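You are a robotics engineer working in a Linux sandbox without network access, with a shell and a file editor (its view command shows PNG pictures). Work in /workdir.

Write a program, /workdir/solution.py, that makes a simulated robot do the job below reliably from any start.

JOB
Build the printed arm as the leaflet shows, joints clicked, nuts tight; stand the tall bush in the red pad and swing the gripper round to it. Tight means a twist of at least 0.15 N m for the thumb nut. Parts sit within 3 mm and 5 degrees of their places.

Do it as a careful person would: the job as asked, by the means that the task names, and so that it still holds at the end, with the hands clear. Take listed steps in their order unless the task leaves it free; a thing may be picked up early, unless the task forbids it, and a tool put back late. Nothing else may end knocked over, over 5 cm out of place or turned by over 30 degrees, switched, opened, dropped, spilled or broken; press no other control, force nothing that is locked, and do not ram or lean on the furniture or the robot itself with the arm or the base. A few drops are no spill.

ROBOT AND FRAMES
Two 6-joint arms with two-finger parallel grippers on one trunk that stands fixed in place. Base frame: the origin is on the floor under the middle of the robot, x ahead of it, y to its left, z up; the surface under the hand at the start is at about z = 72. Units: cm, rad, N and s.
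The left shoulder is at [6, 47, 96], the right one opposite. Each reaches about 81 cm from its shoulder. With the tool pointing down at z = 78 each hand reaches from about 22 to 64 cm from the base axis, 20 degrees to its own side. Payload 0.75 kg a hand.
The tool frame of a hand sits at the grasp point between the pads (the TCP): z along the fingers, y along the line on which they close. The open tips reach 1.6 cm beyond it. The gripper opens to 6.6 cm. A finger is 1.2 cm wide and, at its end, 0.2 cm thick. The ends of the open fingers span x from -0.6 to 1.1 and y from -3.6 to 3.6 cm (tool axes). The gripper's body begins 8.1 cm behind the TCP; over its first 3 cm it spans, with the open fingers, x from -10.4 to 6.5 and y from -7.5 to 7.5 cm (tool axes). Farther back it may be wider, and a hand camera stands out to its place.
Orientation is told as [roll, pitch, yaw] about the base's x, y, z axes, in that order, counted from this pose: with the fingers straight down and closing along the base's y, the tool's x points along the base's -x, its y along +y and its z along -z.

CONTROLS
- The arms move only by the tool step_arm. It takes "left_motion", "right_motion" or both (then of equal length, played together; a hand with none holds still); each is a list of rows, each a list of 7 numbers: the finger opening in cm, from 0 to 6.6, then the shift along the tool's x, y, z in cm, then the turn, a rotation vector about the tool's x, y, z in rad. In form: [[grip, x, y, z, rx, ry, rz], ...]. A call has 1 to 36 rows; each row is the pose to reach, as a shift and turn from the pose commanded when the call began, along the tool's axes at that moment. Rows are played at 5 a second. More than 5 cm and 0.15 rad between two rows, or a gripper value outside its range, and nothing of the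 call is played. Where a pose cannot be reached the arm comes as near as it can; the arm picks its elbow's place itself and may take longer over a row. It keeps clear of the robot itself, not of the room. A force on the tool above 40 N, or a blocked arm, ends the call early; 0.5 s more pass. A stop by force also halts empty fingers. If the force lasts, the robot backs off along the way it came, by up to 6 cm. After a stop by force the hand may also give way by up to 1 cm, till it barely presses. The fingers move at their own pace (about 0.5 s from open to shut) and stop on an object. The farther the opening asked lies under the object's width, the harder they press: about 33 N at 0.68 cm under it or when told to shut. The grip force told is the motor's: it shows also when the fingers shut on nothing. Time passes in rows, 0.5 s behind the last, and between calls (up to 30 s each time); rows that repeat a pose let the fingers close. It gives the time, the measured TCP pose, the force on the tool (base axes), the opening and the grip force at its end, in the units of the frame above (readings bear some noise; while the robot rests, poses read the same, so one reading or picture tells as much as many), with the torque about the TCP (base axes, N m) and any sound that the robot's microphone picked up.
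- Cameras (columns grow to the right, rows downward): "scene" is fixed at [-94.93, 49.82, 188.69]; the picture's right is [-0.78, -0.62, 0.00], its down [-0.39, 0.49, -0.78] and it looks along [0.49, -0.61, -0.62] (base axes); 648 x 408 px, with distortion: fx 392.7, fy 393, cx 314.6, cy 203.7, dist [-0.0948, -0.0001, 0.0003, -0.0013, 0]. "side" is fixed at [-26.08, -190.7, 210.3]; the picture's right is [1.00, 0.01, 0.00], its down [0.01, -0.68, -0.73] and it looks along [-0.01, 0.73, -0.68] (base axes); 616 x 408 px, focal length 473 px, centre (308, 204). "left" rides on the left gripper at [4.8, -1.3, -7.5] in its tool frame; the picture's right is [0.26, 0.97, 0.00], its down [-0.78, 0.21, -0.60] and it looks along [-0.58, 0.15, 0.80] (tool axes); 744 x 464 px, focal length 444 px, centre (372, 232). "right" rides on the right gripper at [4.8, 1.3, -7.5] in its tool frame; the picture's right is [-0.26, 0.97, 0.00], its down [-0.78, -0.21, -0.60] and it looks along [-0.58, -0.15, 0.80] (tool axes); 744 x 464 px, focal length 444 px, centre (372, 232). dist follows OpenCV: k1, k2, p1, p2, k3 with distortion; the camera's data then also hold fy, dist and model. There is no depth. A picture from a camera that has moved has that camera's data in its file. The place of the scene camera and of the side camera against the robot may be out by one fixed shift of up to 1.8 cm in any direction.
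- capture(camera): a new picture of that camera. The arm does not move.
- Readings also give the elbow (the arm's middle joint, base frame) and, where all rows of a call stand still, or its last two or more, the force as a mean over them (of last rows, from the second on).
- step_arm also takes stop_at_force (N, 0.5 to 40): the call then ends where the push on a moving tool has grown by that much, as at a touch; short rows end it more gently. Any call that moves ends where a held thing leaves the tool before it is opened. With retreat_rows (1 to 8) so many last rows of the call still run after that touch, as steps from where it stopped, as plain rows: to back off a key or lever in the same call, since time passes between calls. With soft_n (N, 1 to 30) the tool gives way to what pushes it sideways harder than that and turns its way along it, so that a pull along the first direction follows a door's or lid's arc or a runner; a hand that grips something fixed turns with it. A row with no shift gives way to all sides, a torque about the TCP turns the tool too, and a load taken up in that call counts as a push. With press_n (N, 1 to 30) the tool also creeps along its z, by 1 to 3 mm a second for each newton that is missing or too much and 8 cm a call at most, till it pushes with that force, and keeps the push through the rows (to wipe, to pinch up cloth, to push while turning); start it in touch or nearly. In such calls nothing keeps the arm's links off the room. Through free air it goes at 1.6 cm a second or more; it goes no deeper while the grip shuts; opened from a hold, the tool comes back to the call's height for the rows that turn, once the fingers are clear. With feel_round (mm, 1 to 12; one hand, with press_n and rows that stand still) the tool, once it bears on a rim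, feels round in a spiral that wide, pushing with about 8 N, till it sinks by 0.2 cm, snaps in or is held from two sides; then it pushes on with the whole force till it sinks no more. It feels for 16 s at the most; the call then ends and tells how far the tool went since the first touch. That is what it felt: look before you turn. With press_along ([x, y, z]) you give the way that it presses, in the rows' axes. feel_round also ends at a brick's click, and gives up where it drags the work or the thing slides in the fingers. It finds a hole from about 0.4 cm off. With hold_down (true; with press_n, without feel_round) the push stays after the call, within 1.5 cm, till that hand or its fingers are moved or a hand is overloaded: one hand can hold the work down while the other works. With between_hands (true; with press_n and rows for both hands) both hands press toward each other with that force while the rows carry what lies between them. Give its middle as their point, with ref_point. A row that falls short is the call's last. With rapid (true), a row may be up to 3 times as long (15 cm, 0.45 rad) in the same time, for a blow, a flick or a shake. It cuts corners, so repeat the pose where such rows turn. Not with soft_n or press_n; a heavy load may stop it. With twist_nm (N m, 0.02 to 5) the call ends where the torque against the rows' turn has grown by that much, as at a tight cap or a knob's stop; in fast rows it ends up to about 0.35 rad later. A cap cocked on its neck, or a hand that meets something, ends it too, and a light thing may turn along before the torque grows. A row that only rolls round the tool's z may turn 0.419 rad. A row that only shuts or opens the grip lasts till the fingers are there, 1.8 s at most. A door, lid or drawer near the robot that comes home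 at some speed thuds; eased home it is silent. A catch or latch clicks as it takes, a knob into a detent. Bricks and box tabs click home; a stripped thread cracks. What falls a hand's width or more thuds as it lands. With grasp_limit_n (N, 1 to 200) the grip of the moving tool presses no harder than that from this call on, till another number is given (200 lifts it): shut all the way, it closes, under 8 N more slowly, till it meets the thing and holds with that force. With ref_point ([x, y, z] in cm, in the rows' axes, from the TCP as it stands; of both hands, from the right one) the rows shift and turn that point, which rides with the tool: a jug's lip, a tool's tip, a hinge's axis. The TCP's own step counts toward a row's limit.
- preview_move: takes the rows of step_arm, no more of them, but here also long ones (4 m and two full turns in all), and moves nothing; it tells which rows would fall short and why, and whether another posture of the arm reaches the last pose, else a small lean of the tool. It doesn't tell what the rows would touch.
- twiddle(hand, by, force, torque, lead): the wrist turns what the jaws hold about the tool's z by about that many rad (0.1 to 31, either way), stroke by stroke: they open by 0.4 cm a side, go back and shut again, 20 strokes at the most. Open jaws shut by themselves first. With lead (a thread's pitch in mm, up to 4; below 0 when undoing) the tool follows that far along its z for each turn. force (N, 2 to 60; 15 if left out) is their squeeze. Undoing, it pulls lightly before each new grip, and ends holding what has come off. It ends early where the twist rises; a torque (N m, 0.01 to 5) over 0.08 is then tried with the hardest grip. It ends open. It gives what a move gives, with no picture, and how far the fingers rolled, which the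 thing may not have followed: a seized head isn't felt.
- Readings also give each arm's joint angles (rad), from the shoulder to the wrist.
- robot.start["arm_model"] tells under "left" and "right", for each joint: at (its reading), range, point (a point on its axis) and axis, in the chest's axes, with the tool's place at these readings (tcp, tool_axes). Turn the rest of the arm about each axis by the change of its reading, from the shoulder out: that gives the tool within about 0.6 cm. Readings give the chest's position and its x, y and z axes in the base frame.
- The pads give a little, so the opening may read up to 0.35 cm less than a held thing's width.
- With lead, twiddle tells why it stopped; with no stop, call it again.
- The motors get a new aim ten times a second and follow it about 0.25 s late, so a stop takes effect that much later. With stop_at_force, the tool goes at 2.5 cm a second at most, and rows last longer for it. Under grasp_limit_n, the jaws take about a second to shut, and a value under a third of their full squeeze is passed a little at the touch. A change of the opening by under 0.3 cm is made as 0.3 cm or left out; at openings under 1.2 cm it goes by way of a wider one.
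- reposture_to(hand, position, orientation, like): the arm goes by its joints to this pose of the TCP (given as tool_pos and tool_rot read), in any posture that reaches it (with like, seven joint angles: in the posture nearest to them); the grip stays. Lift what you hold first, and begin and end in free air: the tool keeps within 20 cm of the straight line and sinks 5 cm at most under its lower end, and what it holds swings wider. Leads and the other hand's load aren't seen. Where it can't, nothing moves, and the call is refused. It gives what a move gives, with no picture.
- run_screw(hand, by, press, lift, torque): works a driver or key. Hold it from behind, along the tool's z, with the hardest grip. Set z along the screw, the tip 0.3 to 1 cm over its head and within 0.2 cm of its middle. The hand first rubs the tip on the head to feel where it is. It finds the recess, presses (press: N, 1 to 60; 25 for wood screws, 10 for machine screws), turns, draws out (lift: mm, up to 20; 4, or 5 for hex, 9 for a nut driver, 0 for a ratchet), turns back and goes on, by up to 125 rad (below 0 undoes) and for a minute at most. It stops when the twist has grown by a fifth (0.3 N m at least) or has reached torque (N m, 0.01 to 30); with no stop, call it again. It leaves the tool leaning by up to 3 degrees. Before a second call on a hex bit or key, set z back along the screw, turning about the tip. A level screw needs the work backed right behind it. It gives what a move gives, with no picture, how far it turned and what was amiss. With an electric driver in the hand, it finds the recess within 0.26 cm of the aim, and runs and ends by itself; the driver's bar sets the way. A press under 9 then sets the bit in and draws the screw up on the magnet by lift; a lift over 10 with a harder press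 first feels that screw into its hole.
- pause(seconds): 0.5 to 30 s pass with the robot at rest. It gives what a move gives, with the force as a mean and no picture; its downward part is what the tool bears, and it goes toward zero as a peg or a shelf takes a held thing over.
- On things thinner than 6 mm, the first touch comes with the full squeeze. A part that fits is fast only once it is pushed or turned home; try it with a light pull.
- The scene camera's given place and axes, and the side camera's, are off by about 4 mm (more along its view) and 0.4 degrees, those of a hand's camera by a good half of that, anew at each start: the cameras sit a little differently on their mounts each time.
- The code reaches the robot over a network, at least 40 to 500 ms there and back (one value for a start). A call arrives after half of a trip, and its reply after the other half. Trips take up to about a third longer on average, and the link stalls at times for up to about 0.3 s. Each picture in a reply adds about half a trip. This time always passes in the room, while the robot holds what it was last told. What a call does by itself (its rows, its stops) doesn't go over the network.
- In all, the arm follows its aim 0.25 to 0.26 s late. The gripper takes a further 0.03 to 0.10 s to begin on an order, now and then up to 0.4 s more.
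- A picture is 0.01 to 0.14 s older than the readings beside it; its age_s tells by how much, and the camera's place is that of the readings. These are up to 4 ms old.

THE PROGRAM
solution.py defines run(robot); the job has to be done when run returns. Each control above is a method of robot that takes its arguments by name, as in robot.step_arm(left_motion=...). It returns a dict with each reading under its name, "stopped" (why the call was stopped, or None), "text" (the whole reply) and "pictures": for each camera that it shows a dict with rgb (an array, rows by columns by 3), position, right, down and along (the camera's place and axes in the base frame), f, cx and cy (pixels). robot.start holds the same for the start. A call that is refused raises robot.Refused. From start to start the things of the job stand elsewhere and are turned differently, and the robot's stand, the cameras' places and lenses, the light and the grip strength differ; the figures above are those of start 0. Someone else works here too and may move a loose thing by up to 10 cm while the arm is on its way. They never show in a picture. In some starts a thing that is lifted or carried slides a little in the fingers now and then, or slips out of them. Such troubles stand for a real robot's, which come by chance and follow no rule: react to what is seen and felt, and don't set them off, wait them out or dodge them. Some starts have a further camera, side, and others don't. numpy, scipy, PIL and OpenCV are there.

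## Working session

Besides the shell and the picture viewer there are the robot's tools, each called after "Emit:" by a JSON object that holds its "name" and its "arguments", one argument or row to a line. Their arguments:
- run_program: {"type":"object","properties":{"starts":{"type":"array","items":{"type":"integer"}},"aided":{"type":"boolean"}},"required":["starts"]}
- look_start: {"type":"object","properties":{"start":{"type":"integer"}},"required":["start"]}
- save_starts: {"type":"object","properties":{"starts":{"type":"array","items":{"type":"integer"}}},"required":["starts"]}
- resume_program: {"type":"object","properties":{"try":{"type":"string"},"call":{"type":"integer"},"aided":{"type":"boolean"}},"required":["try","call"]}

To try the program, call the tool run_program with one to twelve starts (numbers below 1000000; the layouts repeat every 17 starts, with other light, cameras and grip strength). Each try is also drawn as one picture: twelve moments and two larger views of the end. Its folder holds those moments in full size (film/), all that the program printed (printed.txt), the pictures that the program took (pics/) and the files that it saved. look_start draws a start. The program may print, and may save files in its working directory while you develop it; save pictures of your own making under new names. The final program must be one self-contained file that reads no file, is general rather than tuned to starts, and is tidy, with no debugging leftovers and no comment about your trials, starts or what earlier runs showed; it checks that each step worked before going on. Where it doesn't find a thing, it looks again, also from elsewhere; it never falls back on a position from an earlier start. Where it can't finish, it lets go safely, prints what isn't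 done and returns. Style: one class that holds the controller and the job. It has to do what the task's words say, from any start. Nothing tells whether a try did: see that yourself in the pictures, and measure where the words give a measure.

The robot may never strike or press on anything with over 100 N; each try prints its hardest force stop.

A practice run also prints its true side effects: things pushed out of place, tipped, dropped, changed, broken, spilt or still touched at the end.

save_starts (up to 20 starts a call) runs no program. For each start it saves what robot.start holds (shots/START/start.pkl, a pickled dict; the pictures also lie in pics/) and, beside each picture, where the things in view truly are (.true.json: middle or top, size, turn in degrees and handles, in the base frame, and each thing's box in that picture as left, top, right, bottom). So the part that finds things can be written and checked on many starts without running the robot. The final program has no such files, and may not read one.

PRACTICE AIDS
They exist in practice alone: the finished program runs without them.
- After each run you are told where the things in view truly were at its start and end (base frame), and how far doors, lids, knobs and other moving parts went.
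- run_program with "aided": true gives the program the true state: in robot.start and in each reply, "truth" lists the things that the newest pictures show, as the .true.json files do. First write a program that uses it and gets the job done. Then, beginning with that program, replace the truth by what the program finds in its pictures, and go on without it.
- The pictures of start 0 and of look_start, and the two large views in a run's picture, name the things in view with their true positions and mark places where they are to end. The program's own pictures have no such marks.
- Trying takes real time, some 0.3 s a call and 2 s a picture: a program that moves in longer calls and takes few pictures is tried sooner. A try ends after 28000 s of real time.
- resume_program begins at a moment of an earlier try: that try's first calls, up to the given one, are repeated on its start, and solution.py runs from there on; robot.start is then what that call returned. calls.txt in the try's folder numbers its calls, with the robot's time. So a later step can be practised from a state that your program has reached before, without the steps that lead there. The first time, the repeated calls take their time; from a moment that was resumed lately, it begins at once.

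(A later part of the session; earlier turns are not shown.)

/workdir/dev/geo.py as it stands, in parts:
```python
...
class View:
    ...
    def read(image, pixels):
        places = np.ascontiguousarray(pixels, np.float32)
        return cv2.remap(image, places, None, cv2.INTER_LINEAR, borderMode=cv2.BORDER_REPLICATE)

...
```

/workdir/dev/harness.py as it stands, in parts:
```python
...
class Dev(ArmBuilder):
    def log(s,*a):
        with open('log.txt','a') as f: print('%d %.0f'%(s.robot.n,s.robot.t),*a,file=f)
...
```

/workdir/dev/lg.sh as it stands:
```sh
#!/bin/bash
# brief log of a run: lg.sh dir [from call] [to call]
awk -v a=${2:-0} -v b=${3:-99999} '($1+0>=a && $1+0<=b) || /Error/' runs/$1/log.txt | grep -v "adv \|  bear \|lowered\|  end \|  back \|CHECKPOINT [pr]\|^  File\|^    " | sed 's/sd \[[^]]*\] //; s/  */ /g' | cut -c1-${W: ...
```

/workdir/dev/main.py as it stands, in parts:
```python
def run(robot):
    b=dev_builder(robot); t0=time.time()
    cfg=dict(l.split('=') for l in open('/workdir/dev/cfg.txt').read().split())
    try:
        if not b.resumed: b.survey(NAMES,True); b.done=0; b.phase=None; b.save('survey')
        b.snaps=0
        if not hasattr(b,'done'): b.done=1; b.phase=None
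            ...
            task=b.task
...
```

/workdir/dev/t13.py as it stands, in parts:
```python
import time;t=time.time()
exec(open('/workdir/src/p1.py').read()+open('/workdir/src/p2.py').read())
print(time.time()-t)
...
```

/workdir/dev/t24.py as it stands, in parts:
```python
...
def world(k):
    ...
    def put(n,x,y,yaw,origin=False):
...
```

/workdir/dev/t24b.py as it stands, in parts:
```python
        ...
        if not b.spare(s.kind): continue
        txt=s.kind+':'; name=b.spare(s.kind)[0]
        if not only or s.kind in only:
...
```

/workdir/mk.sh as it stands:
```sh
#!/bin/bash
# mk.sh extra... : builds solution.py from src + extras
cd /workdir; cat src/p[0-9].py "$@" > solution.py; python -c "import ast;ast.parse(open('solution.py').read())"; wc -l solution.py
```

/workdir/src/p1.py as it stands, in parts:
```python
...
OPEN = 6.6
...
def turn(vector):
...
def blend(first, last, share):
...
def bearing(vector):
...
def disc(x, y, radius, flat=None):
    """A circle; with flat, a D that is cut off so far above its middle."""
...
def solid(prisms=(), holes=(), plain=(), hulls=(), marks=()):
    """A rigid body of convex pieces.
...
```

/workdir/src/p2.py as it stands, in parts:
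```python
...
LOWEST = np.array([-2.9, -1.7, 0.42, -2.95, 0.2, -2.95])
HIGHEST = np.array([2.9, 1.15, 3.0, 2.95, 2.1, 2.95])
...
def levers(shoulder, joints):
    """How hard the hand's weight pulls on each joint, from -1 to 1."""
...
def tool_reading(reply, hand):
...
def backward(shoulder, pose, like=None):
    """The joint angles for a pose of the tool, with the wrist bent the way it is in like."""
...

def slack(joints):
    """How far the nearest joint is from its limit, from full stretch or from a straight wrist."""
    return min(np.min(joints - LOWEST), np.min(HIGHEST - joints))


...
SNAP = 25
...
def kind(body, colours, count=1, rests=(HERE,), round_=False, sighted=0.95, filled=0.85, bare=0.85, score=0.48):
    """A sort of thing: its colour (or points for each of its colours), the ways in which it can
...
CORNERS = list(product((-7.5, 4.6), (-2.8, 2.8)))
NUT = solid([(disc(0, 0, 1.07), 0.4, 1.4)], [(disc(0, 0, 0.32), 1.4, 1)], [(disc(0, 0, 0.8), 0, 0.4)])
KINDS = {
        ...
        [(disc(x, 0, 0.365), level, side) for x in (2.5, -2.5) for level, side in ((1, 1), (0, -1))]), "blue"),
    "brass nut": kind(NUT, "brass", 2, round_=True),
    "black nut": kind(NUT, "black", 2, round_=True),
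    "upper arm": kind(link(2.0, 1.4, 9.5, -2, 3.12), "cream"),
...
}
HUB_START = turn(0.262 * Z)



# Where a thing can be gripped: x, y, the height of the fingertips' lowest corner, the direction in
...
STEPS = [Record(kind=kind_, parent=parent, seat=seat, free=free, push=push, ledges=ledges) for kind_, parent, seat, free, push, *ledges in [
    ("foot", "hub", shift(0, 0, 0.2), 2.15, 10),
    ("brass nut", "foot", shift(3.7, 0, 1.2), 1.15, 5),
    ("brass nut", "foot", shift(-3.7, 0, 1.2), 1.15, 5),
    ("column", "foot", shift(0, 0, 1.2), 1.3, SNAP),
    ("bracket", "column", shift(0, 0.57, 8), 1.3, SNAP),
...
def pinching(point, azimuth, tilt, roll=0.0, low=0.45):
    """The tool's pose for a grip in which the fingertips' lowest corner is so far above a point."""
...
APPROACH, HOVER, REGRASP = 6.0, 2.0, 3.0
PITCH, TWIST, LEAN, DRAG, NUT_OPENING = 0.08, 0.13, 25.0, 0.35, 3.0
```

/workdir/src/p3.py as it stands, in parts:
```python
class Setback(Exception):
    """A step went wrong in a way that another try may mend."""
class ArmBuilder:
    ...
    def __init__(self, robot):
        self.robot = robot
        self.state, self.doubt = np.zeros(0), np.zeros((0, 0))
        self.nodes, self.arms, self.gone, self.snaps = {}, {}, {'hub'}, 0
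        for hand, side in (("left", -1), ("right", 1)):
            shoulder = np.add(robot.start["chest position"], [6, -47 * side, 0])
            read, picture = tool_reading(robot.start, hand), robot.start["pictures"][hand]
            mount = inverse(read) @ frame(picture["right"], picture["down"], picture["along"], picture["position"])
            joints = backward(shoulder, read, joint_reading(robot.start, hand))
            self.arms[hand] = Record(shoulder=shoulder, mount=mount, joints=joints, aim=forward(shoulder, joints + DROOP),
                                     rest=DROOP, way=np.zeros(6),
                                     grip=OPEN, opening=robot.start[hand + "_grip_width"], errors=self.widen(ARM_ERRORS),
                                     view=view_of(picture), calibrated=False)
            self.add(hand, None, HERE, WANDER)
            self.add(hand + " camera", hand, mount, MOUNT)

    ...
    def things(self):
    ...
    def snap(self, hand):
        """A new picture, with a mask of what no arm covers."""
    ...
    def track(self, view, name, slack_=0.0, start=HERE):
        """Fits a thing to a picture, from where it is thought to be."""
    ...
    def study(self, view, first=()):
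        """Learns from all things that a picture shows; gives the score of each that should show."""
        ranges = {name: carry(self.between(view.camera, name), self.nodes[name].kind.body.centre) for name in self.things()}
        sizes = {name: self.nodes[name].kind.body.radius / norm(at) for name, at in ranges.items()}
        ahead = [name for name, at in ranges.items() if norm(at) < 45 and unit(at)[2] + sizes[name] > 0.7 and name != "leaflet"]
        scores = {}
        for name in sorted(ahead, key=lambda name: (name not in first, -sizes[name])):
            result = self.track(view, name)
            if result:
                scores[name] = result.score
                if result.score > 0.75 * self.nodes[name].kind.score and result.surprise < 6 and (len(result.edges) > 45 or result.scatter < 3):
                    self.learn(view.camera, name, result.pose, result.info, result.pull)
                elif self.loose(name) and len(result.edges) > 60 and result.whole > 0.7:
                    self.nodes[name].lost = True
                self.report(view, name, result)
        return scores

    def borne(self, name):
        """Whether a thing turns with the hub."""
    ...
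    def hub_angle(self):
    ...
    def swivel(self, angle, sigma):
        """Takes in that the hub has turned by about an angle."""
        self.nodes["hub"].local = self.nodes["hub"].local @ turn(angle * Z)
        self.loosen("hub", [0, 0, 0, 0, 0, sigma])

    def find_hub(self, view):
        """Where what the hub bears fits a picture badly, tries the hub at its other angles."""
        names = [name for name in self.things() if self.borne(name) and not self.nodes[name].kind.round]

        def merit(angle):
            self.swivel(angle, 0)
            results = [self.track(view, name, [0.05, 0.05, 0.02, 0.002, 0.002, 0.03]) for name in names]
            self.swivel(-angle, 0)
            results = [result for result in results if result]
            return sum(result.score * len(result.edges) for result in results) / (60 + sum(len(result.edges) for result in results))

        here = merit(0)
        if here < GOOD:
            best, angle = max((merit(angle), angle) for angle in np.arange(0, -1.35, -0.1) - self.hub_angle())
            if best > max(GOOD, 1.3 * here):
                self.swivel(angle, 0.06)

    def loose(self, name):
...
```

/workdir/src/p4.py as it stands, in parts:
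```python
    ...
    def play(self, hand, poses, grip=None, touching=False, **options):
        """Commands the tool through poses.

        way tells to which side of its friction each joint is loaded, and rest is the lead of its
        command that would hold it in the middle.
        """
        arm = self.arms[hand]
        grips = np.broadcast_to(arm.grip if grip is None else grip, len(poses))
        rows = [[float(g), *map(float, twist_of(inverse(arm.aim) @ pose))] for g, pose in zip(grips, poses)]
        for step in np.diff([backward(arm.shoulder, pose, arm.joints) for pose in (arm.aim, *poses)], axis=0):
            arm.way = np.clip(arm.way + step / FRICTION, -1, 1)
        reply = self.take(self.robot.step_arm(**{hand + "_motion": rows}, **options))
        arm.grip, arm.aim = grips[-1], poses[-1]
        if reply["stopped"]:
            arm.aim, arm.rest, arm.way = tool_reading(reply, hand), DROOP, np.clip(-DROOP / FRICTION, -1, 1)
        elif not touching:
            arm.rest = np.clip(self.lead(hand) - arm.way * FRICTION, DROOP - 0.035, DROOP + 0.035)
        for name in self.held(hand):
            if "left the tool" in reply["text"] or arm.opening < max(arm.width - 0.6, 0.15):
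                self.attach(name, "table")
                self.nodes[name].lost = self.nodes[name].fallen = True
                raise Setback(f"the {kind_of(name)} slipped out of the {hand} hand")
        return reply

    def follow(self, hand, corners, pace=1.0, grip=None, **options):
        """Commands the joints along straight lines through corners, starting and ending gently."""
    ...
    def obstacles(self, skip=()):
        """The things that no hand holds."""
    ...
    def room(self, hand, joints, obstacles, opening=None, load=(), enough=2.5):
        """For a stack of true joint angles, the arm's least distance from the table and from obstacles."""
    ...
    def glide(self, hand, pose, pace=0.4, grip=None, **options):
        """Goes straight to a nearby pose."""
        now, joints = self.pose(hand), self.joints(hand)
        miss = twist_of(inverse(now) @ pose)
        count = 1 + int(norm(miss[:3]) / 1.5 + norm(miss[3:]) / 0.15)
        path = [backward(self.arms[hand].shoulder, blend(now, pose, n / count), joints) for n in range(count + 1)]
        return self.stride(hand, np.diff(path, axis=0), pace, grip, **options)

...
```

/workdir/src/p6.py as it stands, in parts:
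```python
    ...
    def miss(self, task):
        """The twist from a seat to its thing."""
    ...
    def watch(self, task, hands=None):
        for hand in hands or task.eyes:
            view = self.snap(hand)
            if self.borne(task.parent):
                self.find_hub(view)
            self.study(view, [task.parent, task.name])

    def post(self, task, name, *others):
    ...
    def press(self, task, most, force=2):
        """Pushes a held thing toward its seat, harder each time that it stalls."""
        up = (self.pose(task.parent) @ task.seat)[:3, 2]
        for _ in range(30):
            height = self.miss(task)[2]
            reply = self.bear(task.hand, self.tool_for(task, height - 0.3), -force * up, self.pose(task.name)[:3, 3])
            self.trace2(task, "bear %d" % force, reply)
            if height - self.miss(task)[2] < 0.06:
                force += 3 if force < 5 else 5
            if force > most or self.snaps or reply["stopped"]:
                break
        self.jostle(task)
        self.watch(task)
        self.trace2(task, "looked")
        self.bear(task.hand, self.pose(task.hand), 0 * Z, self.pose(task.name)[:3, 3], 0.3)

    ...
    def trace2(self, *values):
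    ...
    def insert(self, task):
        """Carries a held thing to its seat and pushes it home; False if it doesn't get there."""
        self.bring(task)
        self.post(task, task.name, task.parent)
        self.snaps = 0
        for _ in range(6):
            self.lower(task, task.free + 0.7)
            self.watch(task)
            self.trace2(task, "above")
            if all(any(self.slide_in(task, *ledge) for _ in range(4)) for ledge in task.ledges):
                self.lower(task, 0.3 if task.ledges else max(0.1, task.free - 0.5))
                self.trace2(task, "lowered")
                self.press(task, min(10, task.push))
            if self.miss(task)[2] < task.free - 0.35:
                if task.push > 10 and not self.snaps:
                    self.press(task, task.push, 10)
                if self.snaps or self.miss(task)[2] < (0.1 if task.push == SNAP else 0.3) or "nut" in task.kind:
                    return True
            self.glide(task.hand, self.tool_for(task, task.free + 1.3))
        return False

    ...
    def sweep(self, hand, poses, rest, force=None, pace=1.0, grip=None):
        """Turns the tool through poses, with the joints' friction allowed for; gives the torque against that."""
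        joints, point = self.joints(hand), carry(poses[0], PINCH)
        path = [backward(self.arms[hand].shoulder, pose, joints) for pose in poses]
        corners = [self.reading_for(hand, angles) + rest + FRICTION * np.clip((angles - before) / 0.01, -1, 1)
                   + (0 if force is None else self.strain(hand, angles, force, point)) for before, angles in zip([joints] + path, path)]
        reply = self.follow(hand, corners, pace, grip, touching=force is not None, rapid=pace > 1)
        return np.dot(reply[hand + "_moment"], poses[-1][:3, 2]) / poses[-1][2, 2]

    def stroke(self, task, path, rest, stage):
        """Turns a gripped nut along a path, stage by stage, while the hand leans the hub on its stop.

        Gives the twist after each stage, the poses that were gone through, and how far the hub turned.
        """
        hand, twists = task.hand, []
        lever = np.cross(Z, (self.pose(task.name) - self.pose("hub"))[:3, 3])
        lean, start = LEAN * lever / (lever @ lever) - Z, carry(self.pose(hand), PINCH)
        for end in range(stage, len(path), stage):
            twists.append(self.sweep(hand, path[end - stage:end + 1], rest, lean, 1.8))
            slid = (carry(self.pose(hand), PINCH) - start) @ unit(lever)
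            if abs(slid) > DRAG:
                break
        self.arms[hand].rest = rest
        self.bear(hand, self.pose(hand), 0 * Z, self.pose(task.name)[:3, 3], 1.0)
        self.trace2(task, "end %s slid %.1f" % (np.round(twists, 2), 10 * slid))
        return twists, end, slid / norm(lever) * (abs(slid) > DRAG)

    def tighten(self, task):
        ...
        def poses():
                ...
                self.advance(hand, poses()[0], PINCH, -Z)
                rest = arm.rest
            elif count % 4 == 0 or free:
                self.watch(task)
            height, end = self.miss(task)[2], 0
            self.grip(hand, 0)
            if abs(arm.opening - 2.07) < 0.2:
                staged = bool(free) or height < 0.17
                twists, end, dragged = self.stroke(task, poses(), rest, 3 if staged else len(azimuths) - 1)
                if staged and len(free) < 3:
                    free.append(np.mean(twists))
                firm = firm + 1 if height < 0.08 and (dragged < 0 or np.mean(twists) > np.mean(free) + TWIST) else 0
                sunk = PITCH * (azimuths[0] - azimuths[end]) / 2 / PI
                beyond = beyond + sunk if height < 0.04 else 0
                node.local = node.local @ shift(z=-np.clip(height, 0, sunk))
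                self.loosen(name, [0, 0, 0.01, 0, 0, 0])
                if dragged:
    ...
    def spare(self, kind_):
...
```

```bash
cd /workdir; python - <<'E'
def sub(f,a,b,n=1):
    p=open(f).read(); assert p.count(a)>=1,(f,a); open(f,'w').write(p.replace(a,b) if n==0 else p.replace(a,b,n))
sub('src/p2.py','''def slack(joints):''','''def along(shoulder, poses, like):
    """The joint angles for a path of poses that starts near like."""
    path = [like]
    for pose in poses:
        path.append(backward(shoulder, pose, path[-1]))
    return np.array(path[1:])


def slack(joints):''')
sub('src/p2.py','''NUT = solid([(disc(0, 0, 1.07), 0.4, 1.4)], [(disc(0, 0, 0.32), 1.4, 1)], [(disc(0, 0, 0.8), 0, 0.4)])''',
'''NUT = solid([(disc(0, 0, 1.07), 0.4, 1.4), (disc(0, 0, 0.8), 0, 0.4)], [(disc(0, 0, 0.32), 1.4, 1)])''')
sub('src/p2.py','''"brass nut": kind(NUT, "brass", 2, round_=True),
    "black nut": kind(NUT, "black", 2, round_=True),''','''"brass nut": kind(NUT, "brass", 2, round_=True, score=0.45),
    "black nut": kind(NUT, "black", 2, round_=True, score=0.42),''')
sub('src/p2.py','HUB_START = turn(0.262 * Z)\n\n\n','HUB_START, HUB_RANGE = turn(0.262 * Z), 1.31\n')
sub('src/p4.py','''np.diff([backward(arm.shoulder, pose, arm.joints) for pose in (arm.aim, *poses)], axis=0):''','''np.diff(along(arm.shoulder, [arm.aim, *poses], arm.joints), axis=0):''')
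sub('src/p4.py','''        if reply["stopped"]:
            arm.aim,''','''        astray = norm(tool_reading(reply, hand)[:3, 3] - arm.aim[:3, 3]) > 6 and not reply["stopped"]
        if reply["stopped"] or astray:
            arm.aim,''')
sub('src/p4.py','''slipped out of the {hand} hand")
        return reply''','''slipped out of the {hand} hand")
        if astray:
            raise Setback(f"the {hand} arm didn't get where it was sent")
        return reply''')
sub('src/p4.py','''path = [backward(self.arms[hand].shoulder, blend(now, pose, n / count), joints) for n in range(count + 1)]''','''path = along(self.arms[hand].shoulder, [blend(now, pose, n / count) for n in range(count + 1)], joints)''')
sub('src/p6.py','''path = [backward(self.arms[hand].shoulder, pose, joints) for pose in poses]''','''path = list(along(self.arms[hand].shoulder, poses, joints))''')
sub('src/p3.py','''        self.nodes["hub"].local = self.nodes["hub"].local @ turn(angle * Z)''','''        angle = np.clip(angle, min(0, -HUB_RANGE - self.hub_angle()), max(0, -self.hub_angle()))
        self.nodes["hub"].local = self.nodes["hub"].local @ turn(angle * Z)''')
sub('src/p3.py','''            self.swivel(angle, 0)
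            results = [self.track(view, name, [0.05, 0.05, 0.02, 0.002, 0.002, 0.03]) for name in names]
            self.swivel(-angle, 0)
''','''            hub.local = before @ turn(angle * Z)
            results = [self.track(view, name, [0.05, 0.05, 0.02, 0.002, 0.002, 0.03]) for name in names]
            hub.local = before
''')
sub('src/p3.py','''not self.nodes[name].kind.round]

        def merit''','''not self.nodes[name].kind.round]
        hub, before = self.nodes["hub"], self.nodes["hub"].local

        def merit''')
sub('src/p3.py','np.arange(0, -1.35, -0.1)','np.arange(0, -HUB_RANGE, -0.1)')
sub('src/p3.py','''                if result.score > 0.75 * self.nodes[name].kind.score and''','''                least = 0.22 if result.scatter < 3 and not self.loose(name) else 0.75 * self.nodes[name].kind.score
                if result.score > least and''')
# insertion
sub('src/p6.py','''        for hand in hands or task.eyes:
            view = self.snap(hand)
            if self.borne(task.parent):
                self.find_hub(view)
            self.study(view, [task.parent, task.name])
''','''        """Looks with the cameras that attend a task; gives the best score of its thing."""
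        best = 0
        for hand in hands or task.eyes:
            view = self.snap(hand)
            if self.borne(task.parent):
                self.find_hub(view)
            best = max(best, self.study(view, [task.parent, task.name]).get(task.name, 0))
        return best
''')
sub('src/p6.py','''        self.snaps = 0
        for _ in range(6):''','''        self.snaps, home = 0, THREAD * ("nut" in task.kind)
        for _ in range(6):''')
sub('src/p6.py','''else max(0.1, task.free - 0.5))''','''else max(home + 0.1, task.free - 0.5))''')
sub('src/p6.py','''            if self.miss(task)[2] < task.free - 0.35:
                if task.push > 10 and not self.snaps:
                    self.press(task, task.push, 10)
                if self.snaps or self.miss(task)[2] < (0.1 if task.push == SNAP else 0.3) or "nut" in task.kind:
                    return True
''','''            if self.miss(task)[2] < task.free - 0.35 and task.push > 10 and not self.snaps:
                self.press(task, task.push, 10)
            if self.snaps or self.miss(task)[2] < home + (0.12 if home or task.push == SNAP else 0.3):
                return True
''')
sub('src/p6.py','''        self.watch(task)
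        self.trace2(task, "released")''','''        score = self.watch(task)
        self.trace2(task, "released")
        self.trace2(task, "score %.2f" % score)''')
sub('src/p6.py','''    def stroke(self, task, path, rest, stage):''','''    def stroke(self, task, path, rest, stage, lean):''')
sub('src/p6.py','''lean, start = LEAN * lever''','''lean, start = lean * lever''')
sub('src/p6.py','''self.stroke(task, poses(), rest, 3 if staged else len(azimuths) - 1)''','''self.stroke(task, poses(), rest, *((3, LEAN) if staged else (len(azimuths) - 1, LEAN / 3)))''')
sub('src/p2.py','PITCH, TWIST, LEAN, DRAG, NUT_OPENING = 0.08,','THREAD, PITCH, TWIST, LEAN, DRAG, NUT_OPENING = 0.62, 0.08,')
sub('src/p3.py','''grip=OPEN, opening=''','''grip=OPEN, width=0.0, opening=''')
E
echo "till=9" > dev/cfg.txt; echo 027_start12 725 > dev/resume.txt; ./mk.sh dev/harness.py dev/main.py
```

```text
1996 solution.py
```

Emit:
{"name": "resume_program", "arguments": {
  "try": "027_start12",
  "call": 725,
  "aided": true
}}

```text
start 12: the program ran to its end; ended at 1965 s after 501 calls; force stops 0; side effects: none; picture: runs/028_start12/film.png
truly, at the start (base frame, cm): arm foot middle [45.9, 12.0, 73.2], turned -96.0 degrees; gear motor middle [43.7, 1.2, 73.9], turned -72.0 degrees; motor clamp middle [30.0, -4.6, 72.5], turned -85.0 degrees; tall bush middle [28.1, -15.2, 73.8], turned -85.0 degrees; arm column middle [66.2, 12.1, 76.6], turned -91.0 degrees; shoulder bracket middle [59.0, 25.7, 75.6], turned -88.0 degrees; upper arm middle [55.2, -26.8, 73.6], turned -89.0 degrees; forearm middle [49.1, -24.5, 73.2], turned -8.0 degrees; elbow cap middle [41.6, -10.1, 72.7], turned -117.0 degrees; gripper body middle [39.4, -18.0, 73.2], turned -93.0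 degrees; gripper finger middle [40.1, -27.8, 72.6], turned -78.0 degrees; gripper finger middle [33.5, -34.1, 72.6], turned -65.0 degrees; thumb nut middle [33.2, 13.5, 72.7], turned -148.0 degrees; thumb nut middle [29.7, 6.8, 72.7], turned -179.0 degrees; thumb nut middle [40.5, 20.3, 72.7], turned -161.0 degrees; thumb nut middle [38.2, 8.4, 72.7], turned -165.0 degrees
truly, at the end (base frame, cm): arm foot middle [52.5, 0.4, 85.4], turned -114.0 degrees; gear motor middle [53.6, 0.0, 97.0], turned -113.0 degrees; motor clamp middle [53.4, 0.0, 99.3], turned -114.0 degrees; tall bush middle [28.1, -15.2, 73.8], turned -85.0 degrees; arm column middle [52.5, 0.4, 90.0], turned -114.0 degrees; shoulder bracket middle [53.0, 0.2, 97.0], turned -113.0 degrees; upper arm middle [55.2, -26.8, 73.6], turned -89.0 degrees; forearm middle [49.1, -24.5, 73.2], turned -8.0 degrees; elbow cap middle [41.6, -10.1, 72.7], turned -117.0 degrees; gripper body middle [39.4, -18.0, 73.2], turned -93.0 degrees; gripper finger middle [40.1, -27.8, 72.6], turned -78.0 degrees; gripper finger middle [33.5, -34.1, 72.6], turned -65.0 degrees; thumb nut middle [51.0, -2.9, 86.1], turned -164.0 degrees; thumb nut middle [54.0, 3.9, 86.1], turned -174.0 degrees; thumb nut middle [52.4, -2.2, 100.5], turned 12.0 degrees; thumb nut middle [54.4, 2.4, 100.6], turned -61.0 degrees
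```

```bash
cd /workdir; cat > dev/nut.sh <<'E'
#!/bin/bash
awk -v a=${2:-0} -v b=${3:-99999} '$1>=a && $1<=b' runs/$1/log.txt | grep " end \| back " | sed 's/  */ /g' | awk '{ if ($3=="end") printf "%s", $0; else print " |", $0}' | sed -E 's/slid ([-0-9.]+) \[[^]]*\]/slid \1/; s/\| [0-9]+ [0-9]+ back//' | cut -c1-170
E
chmod +x dev/nut.sh; d=$(ls runs | tail -1); echo $d; dev/lg.sh $d | tail -40; dev/nut.sh $d | awk 'NR%6==1 || /end \[[^]]* [^]]* [^]]*\]/'
```

```text
028_start12
725 0 plan black nut 1 to bracket 2.9 left w2.1 t48 r0 
739 1161 picked open 2.07 inhand [-0.1 -0.5 1. 0.6 0. 0. ]
752 1184 above [-0. -1.4 14.1 1.1 -0.3 -0.4] hub -0.2 [54.2, -1.8, 102.0] y-116.0 t1
759 1192 looked [-0.2 -0.2 6.4 -0.2 -0.3 1.1] hub -0.4 [54.1, -1.7, 101.2] y-116.0 t0
764 1198 released [-0.3 -0.4 6.4 -0.3 -0.3 1.3] hub -0.4 [54.1, -1.7, 101.2] y-116.0 t0
764 1198 score 0.58 [-0.3 -0.4 6.4 -0.3 -0.3 1.3] 
764 1198 strokes right 54 [91.12 -4.88] [ 0. -0. 6.4 0. 0. -0. ] 
995 1576 looked [-0.5 -0.5 -0.3 -0.3 0.5 -1.4] hub -17.2 [53.3, -2.1, 100.5] y-10.0 t0
995 1576 CHECKPOINT step 8 real 414
995 1576 plan black nut 2 to bracket 2.9 left w2.1 t42 r0 
1008 1593 picked open 2.07 inhand [ 0. 0.1 -0.3 1.1 0.1 -0. ]
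1019 1613 above [ 1. 0.6 16.1 1.2 -0.3 0.5] hub -19.8 [53.6, 2.8, 102.2] y-100.0 t1
1027 1621 looked [0.7 0.6 5.7 1.1 0.9 0.5] hub -20.3 [53.7, 2.9, 101.2] y-103.0 t0
1032 1627 released [ 0.5 0.4 5.7 1.3 1.1 -0.4] hub -20.4 [53.7, 2.8, 101.2] y-103.0 t0
1032 1627 score 0.57 [ 0.5 0.4 5.7 1.3 1.1 -0.4] 
1032 1627 strokes left 54 [ 10.95 -97.05] [-0. 0. 5.7 -0. -0. 0. ] 
1191 1918 ! step_arm stopped in row 4 (left hand): the held thing left the tool; the commanded pose is now the measured one ['stopped in row 4 (left h
1226 1965 looked [ 0.3 0.4 0.4 0.9 0.4 -0. ] hub -39.0 [54.4, 2.4, 100.6] y-61.0 t0
1226 1965 CHECKPOINT step 9 real 764
776 1222 end [-0.09] slid -0.4   [-0.3 -0.3 5.8] firm 0 [-0. -0.1 6. -0.6 0.6 -0.1] [54.1, -1.7, 101.1] y147.0 t0
844 1325 end [-0.1] slid -0.5   [ 0.4 -0.5 0.1] firm 0 [-0.3 -0.2 4.9 -1.1 0.7 -0.5] [54.0, -1.8, 101.0] y-63.0 t0
870 1377 end [-0.19] slid -0.6   [ 0.8 -0.8 0.4] firm 0 [-0.4 -0.2 3.1 -0.7 0.5 -0.6] [54.0, -1.8, 100.8] y80.0 t0
895 1429 end [-0.02] slid -0.2   [-0. -0.1 0.1] firm 0 [-0.4 -0.3 1.6 -0.6 0.4 -0.7] [54.1, -1.7, 100.7] y-137.0 t0
903 1442 end [-0.06 -0.15 -0.03 -0.19 -0.03] slid 0.3   [-0.7 0.8 0.9] firm 0 [-0.4 -0.3 1.4 -0.6 0.4 -0.7] [54.1, -1.7, 100.6] y134.0 t0
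912 1455 end [-0.19 -0.13 -0.25 -0.25 0.01] slid 1.4   [-0.7 0.1 -0.3] firm 0 [-0.4 -0.3 1. -0.5 0.5 -0.8] [54.1, -1.7, 100.6] y45.0 t0
921 1468 end [-0.11 -0.03 -0.1 0.17 0.16] slid 0.4   [ 0.6 -0.2 -0.7] firm 0 [-0.5 -0.4 0.7 -0.5 0.5 -0.9] [54.1, -1.7, 100.6] y-45.0 t0
930 1481 end [ 0.14 0.03 -0.1 -0.09 -0.15] slid -0.1   [0.2 0.7 1. ] firm 0 [-0.5 -0.4 0.4 -0.5 0.5 -1. ] [54.1, -1.7, 100.6] y-135.0 t0
939 1494 end [-0.18 -0.17 -0.23 -0.17 -0.05] slid -0.1   [ 0.6 -0.6 -0.2] firm 0 [-0.5 -0.4 0.2 -0.4 0.5 -1. ] [54.1, -1.7, 100.5] y135.0 t0
948 1507 end [-0.16 0.01 -0.09 -0.08 0.29] slid -0.0   [-0.4 0.2 -1.1] firm 0 [-0.5 -0.4 0. -0.4 0.5 -1.1] [54.1, -1.7, 100.5] y49.0 t0
957 1520 end [-0.03 0.03 0.03 0.08 0.16] slid 3.1   [ 0.2 -0.7 0.2] firm 1 [-0.5 -0.4 -0. -0.4 0.5 -1.1] [54.0, -1.8, 100.5] y17.0 t0
966 1534 end [-0.07 0.01 -0.04 0.16 0.17] slid 2.9   [-2. 1. 0.4] firm 0 [-0.5 -0.5 -0. -0.4 0.5 -1.1] [53.4, -2.1, 100.5] y2.0 t0
975 1548 end [ 0.01 -0.09 0.06 -0.12 0.17] slid 1.2   [ 0.8 -0.4 0.8] firm 0 [-0.5 -0.5 -0.1 -0.4 0.5 -1.2] [53.4, -2.1, 100.5] y-3.0 t0
982 1559 end [-0.16 -0.07 -0.13] slid 3.8   [ 1. 1.5 -0. ] firm 0 [-0.5 -0.4 -0.2 -0.4 0.5 -1.2] [53.4, -2.1, 100.5] y-4.0 t0
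992 1572 end [-0.01 0.06 -0.02 -0.03 0.08] slid 2.0 1040 1647 end [-0.12] slid 0.1 [0. 0. 5.7 0.4 0.4 0. ]   [ 0.8 0.8 10.1] firm 0 [0. 0. 5.5 0.4 0.4 0. ] [53.7, 2.8, 10
1051 1665 end [-0.23] slid 3.8   [-0.3 0.9 16.5] firm 0 [-0. 0.1 5.7 0.3 0.3 0. ] [53.3, 3.0, 101.1] y38.0 t0
1108 1760 end [-0.15] slid 2.4   [-0.3 -0.3 -1. ] firm 0 [0.3 0.3 4.2 0.8 0.3 0.1] [53.0, 3.1, 100.9] y104.0 t0
1135 1819 end [-0.18] slid -0.3   [-0.6 -1.5 -0.2] firm 0 [0.5 0.4 2.2 0.8 0.1 0. ] [52.9, 3.1, 100.7] y167.0 t0
1153 1854 end [-0.02 -0.1 -0.24 -0.33 -0.37 -0.19] slid 2.3   [-0.3 0.7 0.6] firm 0 [0.3 0.4 1.4 0.8 0.1 0.1] [52.8, 3.1, 100.6] y-159.0 t0
1163 1870 end [-0. 0.01 -0.17 -0.31 -0.3 -0.24] slid 1.1   [-0. 0.2 0.4] firm 0 [0.4 0.4 1. 0.8 0.2 0. ] [52.8, 3.1, 100.6] y94.0 t0
1173 1886 end [-0.08 0.02 -0.15 -0.28 -0.04 0.01] slid 1.4   [0.1 0.3 0.1] firm 0 [0.3 0.3 0.7 0.8 0.2 0. ] [52.8, 3.1, 100.6] y-13.0 t0
1183 1902 end [ 0.19 0.17 -0.05 -0.08 0.05 0.16] slid -2.3   [ 0.9 -0. -1.7] firm 1 [ 0.3 0.3 0.3 0.8 0.3 -0. ] [53.1, 3.0, 100.6] y-47.0 t0
1192 1918 end [ 0.17 0.06 -0.14 -0.22 -0.03] slid 16.5   [-0.6 -1.4 4.9] firm 0 [0.3 0.4 0.3 0.8 0.2 0. ] [54.4, 2.4, 100.6] y-85.0 t0
1222 1960 end [ 0.01 -0.01] slid 3.7 
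```

```bash
cd /workdir/dev; python - <<'E'
p=open('t24b.py').read()
p=p.replace("        txt=s.kind+':';","        b.nodes['hub'].local=HUB_START@turn(-HUB_RANGE*Z*(s.kind in os.environ.get('FAR','').split(',')))\n        txt=s.kind+':';").replace("only=[","import os\nonly=[")
open('t24b.py','w').write(p)
E
export FAR="brass nut,column,bracket,motor,clamp,black nut,upper arm"
(python t24b.py "brass nut" column bracket motor clamp "black nut" "upper arm" 0 7 14 > ../v/a.txt &  python t24b.py "brass nut" column bracket motor clamp "black nut" "upper arm" 9 12 16 > ../v/b.txt; wait); cat ../v/a.txt ../v/b.txt; FAR= python t24b.py "brass nut" "black nut" "upper arm" 7 14
```

```text
0 23s brass nut: 2.7l(w2.1 t35 r0) {r t29 106..-13} | brass nut: 3.1l(w2.1 t42 r0) {r t46 68..14} | column: 7.3l(w1.0 t42 r0)->[30 14 150] 1.9l(w3.8 t42 r0) | bracket: 5.5l(w1.2 t48 r0) | motor: 9.9l(w3.4 t28 r0)r(w3.4 t35 r0 @88) | clamp: 4.1r(w2.2 t42 r0) | black nut: 2.7l(w2.1 t42 r0) {r t54 99..-8} | black nut: 2.8l(w2.1 t42 r0) {l t46 -7..-79} | upper arm: 6.5r(w4.0 t28 r0)->[36 6 -90] 2.8l(w4.0 t10 r0)
7 22s brass nut: 2.9l(w2.1 t42 r0) {r t46 91..-4} | brass nut: 3.2l(w2.1 t42 r0) {r t54 54..24} | column: 2.7l(w3.8 t48 r0) | bracket: 11.1l(w0.5 t55 r0)->[45 2 -150] 3.4r(w5.2 t48 r0) | motor: 8.8l(w3.7 t10 r0)r(w3.4 t35 r0 @88) | clamp: 3.8r(w2.2 t48 r0) | black nut: 2.9l(w2.1 t48 r0) {r t54 84..0} | black nut: 3.5l(w2.1 t55 r0) {l t54 -28..-64} | upper arm: 8.9r(w0.9 t35 r0)->[33 6 -60] 2.8l(w4.0 t10 r0)
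14 33s brass nut: 3.0l(w2.1 t35 r0) {r t22 115..-28} | brass nut: 3.3l(w2.1 t42 r0) {r t38 77..0} | column: 3.4l(w3.8 t42 r0) | bracket: 9.4l(w0.5 t55 r0)->[35 -4 -90] 2.8r(w5.2 t35 r0) | motor: 8.6l(w3.7 t10 r0)r(w3.4 t35 r0 @88) | clamp: FAIL | black nut: 3.0l(w2.1 t48 r0) {r t46 108..-23} | black nut: 3.2l(w2.1 t48 r0) {r t46 83..0} | upper arm: 6.6r(w4.0 t28 r0)->[36 6 -90] 2.8l(w4.0 t10 r0)
9 17s brass nut: 3.0l(w2.1 t42 r0) {r t46 91..-4} | brass nut: 3.3l(w2.1 t42 r0) {r t54 54..24} | column: 2.7l(w3.8 t48 r0) | bracket: 5.2l(w1.2 t55 r0) | motor: 8.8l(w3.7 t10 r0)r(w3.4 t35 r0 @88) | clamp: 4.2r(w2.2 t48 r0) | black nut: 2.9l(w2.1 t48 r0) {r t54 84..0} | black nut: 3.5l(w2.1 t55 r0) {l t54 -28..-64} | upper arm: 9.3r(w0.9 t28 r0)->[41 12 -90] 2.8l(w4.0 t10 r0)
12 28s brass nut: 2.8l(w2.1 t35 r0) {r t29 106..-13} | brass nut: 2.9l(w2.1 t42 r0) {r t46 68..14} | column: 7.0l(w1.0 t42 r0)->[30 14 150] 1.9l(w3.8 t42 r0) | bracket: 5.1l(w1.2 t55 r0) | motor: 10.7l(w3.4 t20 r3)r(w3.4 t28 r0 @88) | clamp: 5.2r(w2.2 t48 r3) | black nut: 2.7l(w2.1 t42 r0) {r t54 99..-8} | black nut: 2.9l(w2.1 t48 r0) {l t46 -7..-79} | upper arm: 6.5r(w4.0 t28 r0)->[36 6 -90] 2.8l(w4.0 t10 r0)
16 29s brass nut: 3.0l(w2.1 t48 r0) {r t22 115..-28} | brass nut: 3.2l(w2.1 t42 r0) {r t38 77..0} | column: FAIL | bracket: 10.6l(w0.5 t48 r0)->[35 -4 -150] 3.3r(w5.2 t28 r0) | motor: 9.4l(w3.4 t20 r0)r(w3.4 t35 r0 @88) | clamp: 11.1l(w2.2 t55 r0)->[35 -4 -90] 3.7r(w2.2 t35 r0) | black nut: 2.9l(w2.1 t48 r0) {r t46 108..-23} | black nut: 3.3l(w2.1 t48 r0) {r t46 83..0} | upper arm: 5.7r(w4.0 t48 r3)
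7 4s brass nut: 3.6l(w2.1 t48 r0) {r t46 81..9} | brass nut: 2.8l(w2.1 t35 r0) {l t38 7..-88} | black nut: 3.4l(w2.1 t55 r0) {r t54 70..10} | black nut: 2.9l(w2.1 t48 r0) {l t54 1..-82} | upper arm: 8.7r(w0.9 t20 r0)->[31 -13 -30] 2.7r(w4.0 t10 r0)
14 3s brass nut: 3.5l(w2.1 t48 r0) {r t22 105..9} | brass nut: 3.0l(w2.1 t35 r0) {l t38 1..-94} | black nut: 3.5r(w2.1 t42 r0) {r t54 99..-20} | black nut: 2.9l(w2.1 t48 r0) {r t46 91..-4} | upper arm: 3.2r(w4.0 t10 r0)
```

```bash
cd /workdir/dev; cat > t39.py <<'E'
from t24 import *
b=world(7); b.nodes['hub'].local=HUB_START@turn(-HUB_RANGE*Z)
for idx in (2,8):
  for s in STEPS[:idx+1]:
    if b.spare(s.kind) and not any(b.nodes[n].parent==s.parent and norm(b.nodes[n].local-s.seat)<1e-6 for n in b.things()): n=b.spare(s.kind)[0]; b.put(n,s.parent,s.seat,np.zeros(6))
  p=b.pose(n)[:3,3]; obs=b.obstacles([n]); print(n,p)
  for h in b.arms:
    for t in (38,46,54,62,70):
        az=bearing(p-b.arms[h].shoulder)+np.radians(np.arange(72,-73,-6)); out=''
        for a in az:
            T=pinching(p,a,np.radians(t)); q=backward(b.arms[h].shoulder,T)
            m=np.r_[q-LOWEST,HIGHEST-q]; r=b.room(h,q[None],obs,NUT_OPENING)[0]
            out+=str(np.argmin(m)%6+1) if m.min()<0.12 else 'x' if r<0.27 else '.'
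        print(h[0],t,out)
E
python t39.py
```

```text
brass nut 2 [60.71  2.35 85.35]
l 38 333333332xxxxxxx233333333
l 46 3333332.xxxxxxxx..2333333
l 54 333332xxxxx555xx...233333
l 62 333322xxxx55655x...223333
l 70 222222xxxxx545xxx..222222
r 38 3333333333333333333333333
r 46 3333333332222222333333333
r 54 333333322x......223333333
r 62 333333222x55555x222333333
r 70 222222222x55455x222222222
black nut 2 [60.16  0.89 99.8 ]
l 38 3333333333333333333333333
l 46 33333333333...33333333333
l 54 33333333xx.......33333333
l 62 333333xxxxx........333333
l 70 33333xxxxx55555.....33333
r 38 3333333333333333333333333
r 46 3333333333333333333333333
r 54 333333333.......333333333
r 62 3333333xxxxx.....x3333333
r 70 333333xxxx55555.xxx333333
```

```bash
cd /workdir; awk '$1>=1184' runs/028_start12/log.txt | cut -c1-170 | sed 's/rest.*//' | head -50; grep -E "^(119[0-9]|12[0-9][0-9]) " runs/028_start12/fits.txt | cut -c1-200; ls runs/028_start12/ov | tail -8 | tr '\n' ' '
```

```text
1184 1907   back [ 0.9 -0.  -1.7] firm 1 [ 0.3  0.3  0.3  0.8  0.3 -0. ] [53.1, 3.0, 100.6] y-47.0 t0
1191 1918    ! step_arm stopped in row 4 (left hand): the held thing left the tool; the commanded pose is now the measured one ['stopped in row 4 (left hand)']
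1192 1918   end [ 0.17  0.06 -0.14 -0.22 -0.03] slid 16.5 [0.3 0.4 0.4 0.8 0.3 0. ] 
1194 1923   back [-0.6 -1.4  4.9] firm 0 [0.3 0.4 0.3 0.8 0.2 0. ] [54.4, 2.4, 100.6] y-85.0 t0
1197 1926      adv 26.4 [ 4.4  -0.58  0.  ] 
1198 1929      adv 3.6 [0.51 3.57 0.  ] 
1199 1930      adv 13.1 [ 1.2  -1.32  0.  ] 
1200 1931      adv 15.4 [-0.37 -0.8   0.  ] 
1201 1933      adv -3.3 [-1.18  1.96  0.  ] 
1205 1938   end [0.09 0.01] slid 4.7 [0.3 0.4 0.3 0.8 0.3 0. ] 
1207 1942   back [ 1.4 -0.4  8. ] firm 1 [ 0.3  0.4  0.4  0.9  0.3 -0. ] [54.3, 2.4, 100.6] y-87.0 t0
1210 1945      adv 25.4 [ 1.61 -2.96  0.  ] 
1211 1947      adv 22.1 [-0.08 -0.72  0.  ] 
1212 1948      adv 5.6 [-0.63  1.43  0.  ] 
1213 1949      adv 16.9 [ 0.73 -1.82  0.  ] 
1214 1951      adv 11.9 [-0.29  1.02  0.  ] 
1215 1952      adv 10.3 [ 1.02 -0.41  0.  ] 
1216 1953      adv 1.8 [-0.79  0.89  0.  ] 
1217 1954      adv 8.5 [0.17 0.36 0.  ] 
1218 1956      adv -3.0 [0.27 1.09 0.  ] 
1222 1960   end [ 0.01 -0.01] slid 3.7 [ 0.3  0.4  0.4  0.9  0.4 -0.1] 
1226 1965   looked [ 0.3  0.4  0.4  0.9  0.4 -0. ] sd [0.1 0.1 0.2 0.1 0.1 0.5] hub -39.0 [54.4, 2.4, 100.6] y-61.0 t0
1226 1965 CHECKPOINT step 9 real 764
1193 left bracket 0.62 n90 sc20.1 su0.3; black nut 2 0.41 n37 sc1.2 su1.0; motor 0.08 n111 sc0.7 su0.6; clamp 0.36 n85 sc0.7 su0.7
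1197 left black nut 2 0.59 n77 sc9.8 su1.6
1206 left bracket 0.36 n30 sc13.1 su1.2; black nut 2 0.66 n66 sc9.3 su0.7; motor 0.31 n56 sc4.1 su2.8; clamp 0.27 n103 sc0.9 su2.0; black nut 1 0.18 n73 sc0.8 su0.3
1210 left black nut 2 0.60 n74 sc9.6 su1.5
1223 left bracket 0.35 n27 sc12.6 su2.3; black nut 2 0.57 n79 sc9.5 su1.1; motor 0.44 n47 sc2.9 su3.2; clamp 0.26 n103 sc0.9 su1.2; black nut 1 0.17 n74 sc0.8 su0.2
1226 left black nut 2 0.57 n100 sc5.8 su1.3; clamp 0.53 n35 sc2.7 su0.8; black nut 1 0.29 n56 sc1.2 su1.3
1175.jpg 1185.jpg 1193.jpg 1197.jpg 1206.jpg 1210.jpg 1223.jpg 1226.jpg 
```

```bash
cd /workdir; cat > dev/ld.py <<'E'
import sys,json,numpy as np
np.set_printoptions(linewidth=200,suppress=True,precision=0)
for l in open('/workdir/runs/%s/leads.txt'%sys.argv[1]):
    r=json.loads(l)
    if int(sys.argv[2])<=r[0]<=int(sys.argv[3]): print(r[0],r[1][0],int(r[2]),r[4],'q',np.array2string(np.array(r[5]),precision=2),'dq',np.array(r[6])*1e3,'lead',np.array(r[7])*1e3,'rest',np.array(r[8])*1e3)
E
python dev/ld.py 028_start12 1195 1219; python dev/ld.py 026_start1 272 277
```

```text
1195 l 0 6 q [-0.99  1.01  0.28  0.87  1.47 -1.12] dq [  -1.   81. -188.  -15.   85.   88.] lead [ -1.  24. -75.  -6.  22.  34.] rest [  2.  12. -38.  -5.  20.  32.]
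1196 l 0 3 q [-0.99  1.02  0.22  0.86  1.49 -1.08] dq [  0.   9. -66.  -8.  22.  42.] lead [  4.   7. -10.  -2.  -0.   3.] rest [ 2.  3. -3. -0. -2.  1.]
1198 l 0 5 q [-0.99  1.01  0.3   0.85  1.45 -1.12] dq [  6.  31.   6. -15. -20.  -7.] lead [  5. -15. -20.   1.   7.  13.] rest [  2.  -7. -23.   2.   9.  13.]
1199 l 0 3 q [-0.98  0.99  0.31  0.86  1.46 -1.13] dq [  2. -21.  11.   6.  12. -17.] lead [  5.   2. -18.   1.   3.   7.] rest [  2.  14. -25.  -0.   1.   9.]
1200 l 0 3 q [-0.98  1.01  0.27  0.85  1.47 -1.1 ] dq [  2.  19. -45.  -3.  10.  29.] lead [  4. -18.  37.  -0. -20. -16.] rest [  1.  -6.  30.   1. -18. -18.]
1201 l 0 3 q [-0.98  1.02  0.32  0.86  1.44 -1.13] dq [ -1.   4.  52.   1. -25. -30.] lead [  4. -22.  -7.  -3.   2.   4.] rest [  2. -10. -14.  -1.   4.   6.]
1202 l 0 2 q [-0.98  1.02  0.29  0.84  1.46 -1.12] dq [  2.   7. -25. -12.  13.  12.] lead [  2. -29.  18.  10. -11.  -8.] rest [ -0. -17.  11.  11.  -9.  -6.]
1203 l 1 5 q [-0.94  0.67  0.98  0.83  0.98 -1.14] dq [  42. -357.  682.  -14. -479.  -16.] lead [ -1. -34.  23.  -5.  -8.  10.] rest [ -0. -17.  11.  11.  -9.  -6.]
1204 l 1 4 q [-0.86  0.53  1.21  0.64  0.65 -0.81] dq [  81. -134.  231. -186. -329.  327.] lead [  2. -24.   9. -13. -16.  23.] rest [ -0. -17.  11.  11.  -9.  -6.]
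1205 l 1 1 q [-0.86  0.53  1.21  0.64  0.65 -0.81] dq [ 1. -1.  2. -3. -2.  2.] lead [  1. -10. -11.   8.   3.  -2.] rest [  2. -10. -14.  -1.   4.   6.]
1207 l 0 7 q [-0.98  1.    0.33  0.87  1.42 -1.15] dq [-123.  469. -883.  223.  778. -333.] lead [-1. -5. 17.  1. -2. -7.] rest [  1. -17.  24.  -0.  -4.  -9.]
1208 l 0 5 q [-0.98  0.97  0.3   0.86  1.45 -1.11] dq [  0. -24. -26.  -6.  30.  34.] lead [ -1.  19. -68.  -5.  25.  25.] rest [  1.  27. -38.  -3.  23.  23.]
1209 l 0 3 q [-0.98  1.01  0.24  0.86  1.48 -1.09] dq [ -1.  36. -61.  -2.  27.  24.] lead [ -0.  19. -33.  -3.   7.  16.] rest [  2.   7. -26.  -2.   5.  14.]
1211 l 0 4 q [-0.98  1.    0.27  0.86  1.46 -1.09] dq [  1.  18. -25.  -5.  -3.  14.] lead [ 3.  1. -3. -4. -5.  3.] rest [ 1.  6. -6. -2. -3.  1.]
1212 l 0 3 q [-0.98  1.02  0.29  0.85  1.45 -1.11] dq [  1.  15.  20.  -6. -10. -13.] lead [  3. -21. -11.  -1.   3.   7.] rest [  0.  -9. -18.   1.   5.   9.]
1213 l 0 3 q [-0.98  1.01  0.27  0.86  1.47 -1.11] dq [ -1. -10. -16.   5.  18.  -2.] lead [ -2. -11.  15.   2.  -9.  -9.] rest [  0.   1.   8.   1. -11.  -7.]
1214 l 0 3 q [-0.98  1.02  0.26  0.86  1.46 -1.1 ] dq [-1. 13. -7. -1. -9.  9.] lead [ -2. -24.  32.  -1. -13. -13.] rest [  1. -12.  25.   0. -11. -15.]
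1215 l 0 3 q [-0.98  1.01  0.29  0.86  1.46 -1.12] dq [ -0. -12.  25.  -1.   1. -19.] lead [ -1. -12.  15.   0.  -8.  -8.] rest [  1.   0.   8.   2. -10.  -6.]
1216 l 0 3 q [-0.98  1.02  0.31  0.86  1.45 -1.13] dq [  0.   7.  18.   8. -15.  -7.] lead [ -2. -19.   8.  -2.  -4.  -5.] rest [ 1. -7.  1. -3. -2. -3.]
1217 l 0 3 q [-0.98  1.01  0.29  0.86  1.45 -1.13] dq [ -0.  -4. -14.  -4.   8.  -3.] lead [ -1. -16.  29.  -3.  -7. -13.] rest [  1.  -4.  22.  -1.  -9. -11.]
1218 l 0 3 q [-0.98  1.02  0.31  0.86  1.45 -1.13] dq [ 0.  8. 18. -4. -5.  2.] lead [ -2. -24.  20.   1.  -8. -10.] rest [  1. -12.  13.   2.  -6. -12.]
1219 l 0 2 q [-0.98  1.02  0.32  0.85  1.45 -1.13] dq [ 1. -3.  4. -5.  2. -1.] lead [ -2. -20.  17.   6. -10.  -9.] rest [  0.  -8.  10.   7.  -8. -11.]
272 l 0 4 q [-0.45  0.84  1.06 -1.8   1.04 -2.77] dq [  0.  14.  -3. -23.  18.   5.] lead [  4.  -1.  -7. -11.   3.  -1.] rest [  1. -13.   0. -10.   1.  -3.]
273 l 0 2 q [-0.45  0.84  1.06 -1.8   1.04 -2.77] dq [ 1.  1. -0. -5.  3.  6.] lead [  4.   4.  -7. -10.   9.  -1.] rest [ 2. -8.  0. -8.  7. -3.]
274 l 0 2 q [-0.45  0.85  1.06 -1.81  1.05 -2.77] dq [ 1.  7. -2. -1.  4. -2.] lead [ 4.  2. -4. -8. 12.  1.] rest [  2. -10.   3.  -7.  10.  -1.]
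277 l 0 6 q [-0.45  0.84  1.09 -1.76  1.03 -2.8 ] dq [  1.  -9.  24.  52. -19. -41.] lead [  3. -40.   7.   2.  -5.  -6.] rest [  1. -28.  -0.   0.  -3.  -4.]
```

```bash
cd /workdir/dev; cat > t40.py <<'E'
from off import *
import collections
for run in ['027_start0','027_start7','027_start12','028_start12','026_start1','025_start5','025_start8']:
  R=[json.loads(l) for l in open('/workdir/runs/%s/leads.txt'%run)]
  for h,s in(('left',1),('right',-1)):
    sh=np.array([6,47*s,96.]); out=''
    rs=[r for r in R if r[1]==h and not r[2] and r[4]<=8 and r[5][2]>0.6 and r[5][4]>0.35 and np.abs(r[6]).max()<0.15]
    if len(rs)<30: continue
    q=np.array([r[5] for r in rs]); dq=np.array([r[6] for r in rs]); L=np.array([r[7] for r in rs]); lev=np.array([levers(sh,a) for a in q])
    for j in (1,2,4):
        m=np.abs(dq[:,j])>0.004; w=np.sign(dq[m,j]); l=lev[m,j]-lev[m,j].mean()
        A=np.c_[np.ones(m.sum()),l,w,w*l]; c=np.linalg.lstsq(A,L[m,j],rcond=None)[0]
        out+=' | j%d n%d lev%.2f mid %.0f%+.0f fr %.0f%+.0f sd %.1f'%(j+1,m.sum(),lev[m,j].mean(),*(c*1e3),1e3*np.std(L[m,j]-A@c))
    print(run,h[0],out)
E
python t40.py
```

```text
027_start0 l  | j2 n143 lev-0.89 mid -12+13 fr 13+5 sd 6.1 | j3 n141 lev-0.74 mid 2-17 fr 7+5 sd 8.1 | j5 n139 lev-0.04 mid -4+6 fr 2+4 sd 5.4
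027_start0 r  | j2 n87 lev-0.99 mid -10+154 fr 12-150 sd 11.7 | j3 n99 lev-0.83 mid -3-178 fr 9-244 sd 13.2 | j5 n97 lev-0.22 mid -7-27 fr 4-32 sd 6.4
027_start7 l  | j2 n116 lev-0.94 mid -7-7 fr 9+19 sd 7.4 | j3 n144 lev-0.81 mid -2+4 fr 3-0 sd 11.1 | j5 n171 lev-0.24 mid -0-2 fr -0+4 sd 5.8
027_start7 r  | j2 n27 lev-0.97 mid -20+24 fr 18-9 sd 3.3 | j3 n32 lev-0.81 mid -3+18 fr -1+51 sd 6.9 | j5 n32 lev-0.39 mid -5-0 fr -3+0 sd 5.7
027_start12 l  | j2 n120 lev-0.85 mid -11+18 fr 14-1 sd 3.8 | j3 n119 lev-0.76 mid -1-2 fr 5+4 sd 6.4 | j5 n111 lev-0.12 mid -4+4 fr 1+3 sd 4.6
027_start12 r  | j2 n43 lev-0.93 mid -11+21 fr 10+33 sd 5.0 | j3 n39 lev-0.77 mid 2-11 fr 2+14 sd 7.5 | j5 n46 lev-0.23 mid -7-24 fr -1+26 sd 5.2
028_start12 l  | j2 n28 lev-0.84 mid -11+33 fr 14-19 sd 3.7 | j3 n31 lev-0.75 mid -1-5 fr 6+0 sd 7.4 | j5 n25 lev-0.25 mid -3+3 fr 1-1 sd 5.3
028_start12 r  | j2 n20 lev-1.00 mid -17+366 fr 16+1013 sd 3.9 | j3 n27 lev-0.86 mid -2+237 fr 6-373 sd 10.7 | j5 n24 lev-0.33 mid -5+75 fr 2-150 sd 6.1
026_start1 l  | j2 n26 lev-0.89 mid -11+66 fr 14-45 sd 3.6 | j3 n32 lev-0.77 mid -2-23 fr 5-1 sd 5.4 | j5 n20 lev0.24 mid -1+6 fr 3+5 sd 3.0
025_start5 l  | j2 n48 lev-0.90 mid -15+32 fr 17-9 sd 3.0 | j3 n36 lev-0.73 mid 1-14 fr 4+15 sd 4.5 | j5 n42 lev0.00 mid -6+1 fr -0+1 sd 3.6
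025_start8 l  | j2 n82 lev-0.91 mid -12-5 fr 13+21 sd 4.7 | j3 n90 lev-0.79 mid -0-13 fr 3-1 sd 6.8 | j5 n87 lev-0.19 mid -3+7 fr 3+5 sd 5.1
```

```bash
cd /workdir; echo "till=16" > dev/cfg.txt; echo 028_start12 1226 > dev/resume.txt; ./mk.sh dev/harness.py dev/main.py; tail -2 runs/028_start12/calls.txt
```

```text
1996 solution.py
1225 1964.9 s step_arm
1226 1965.0 s capture
```

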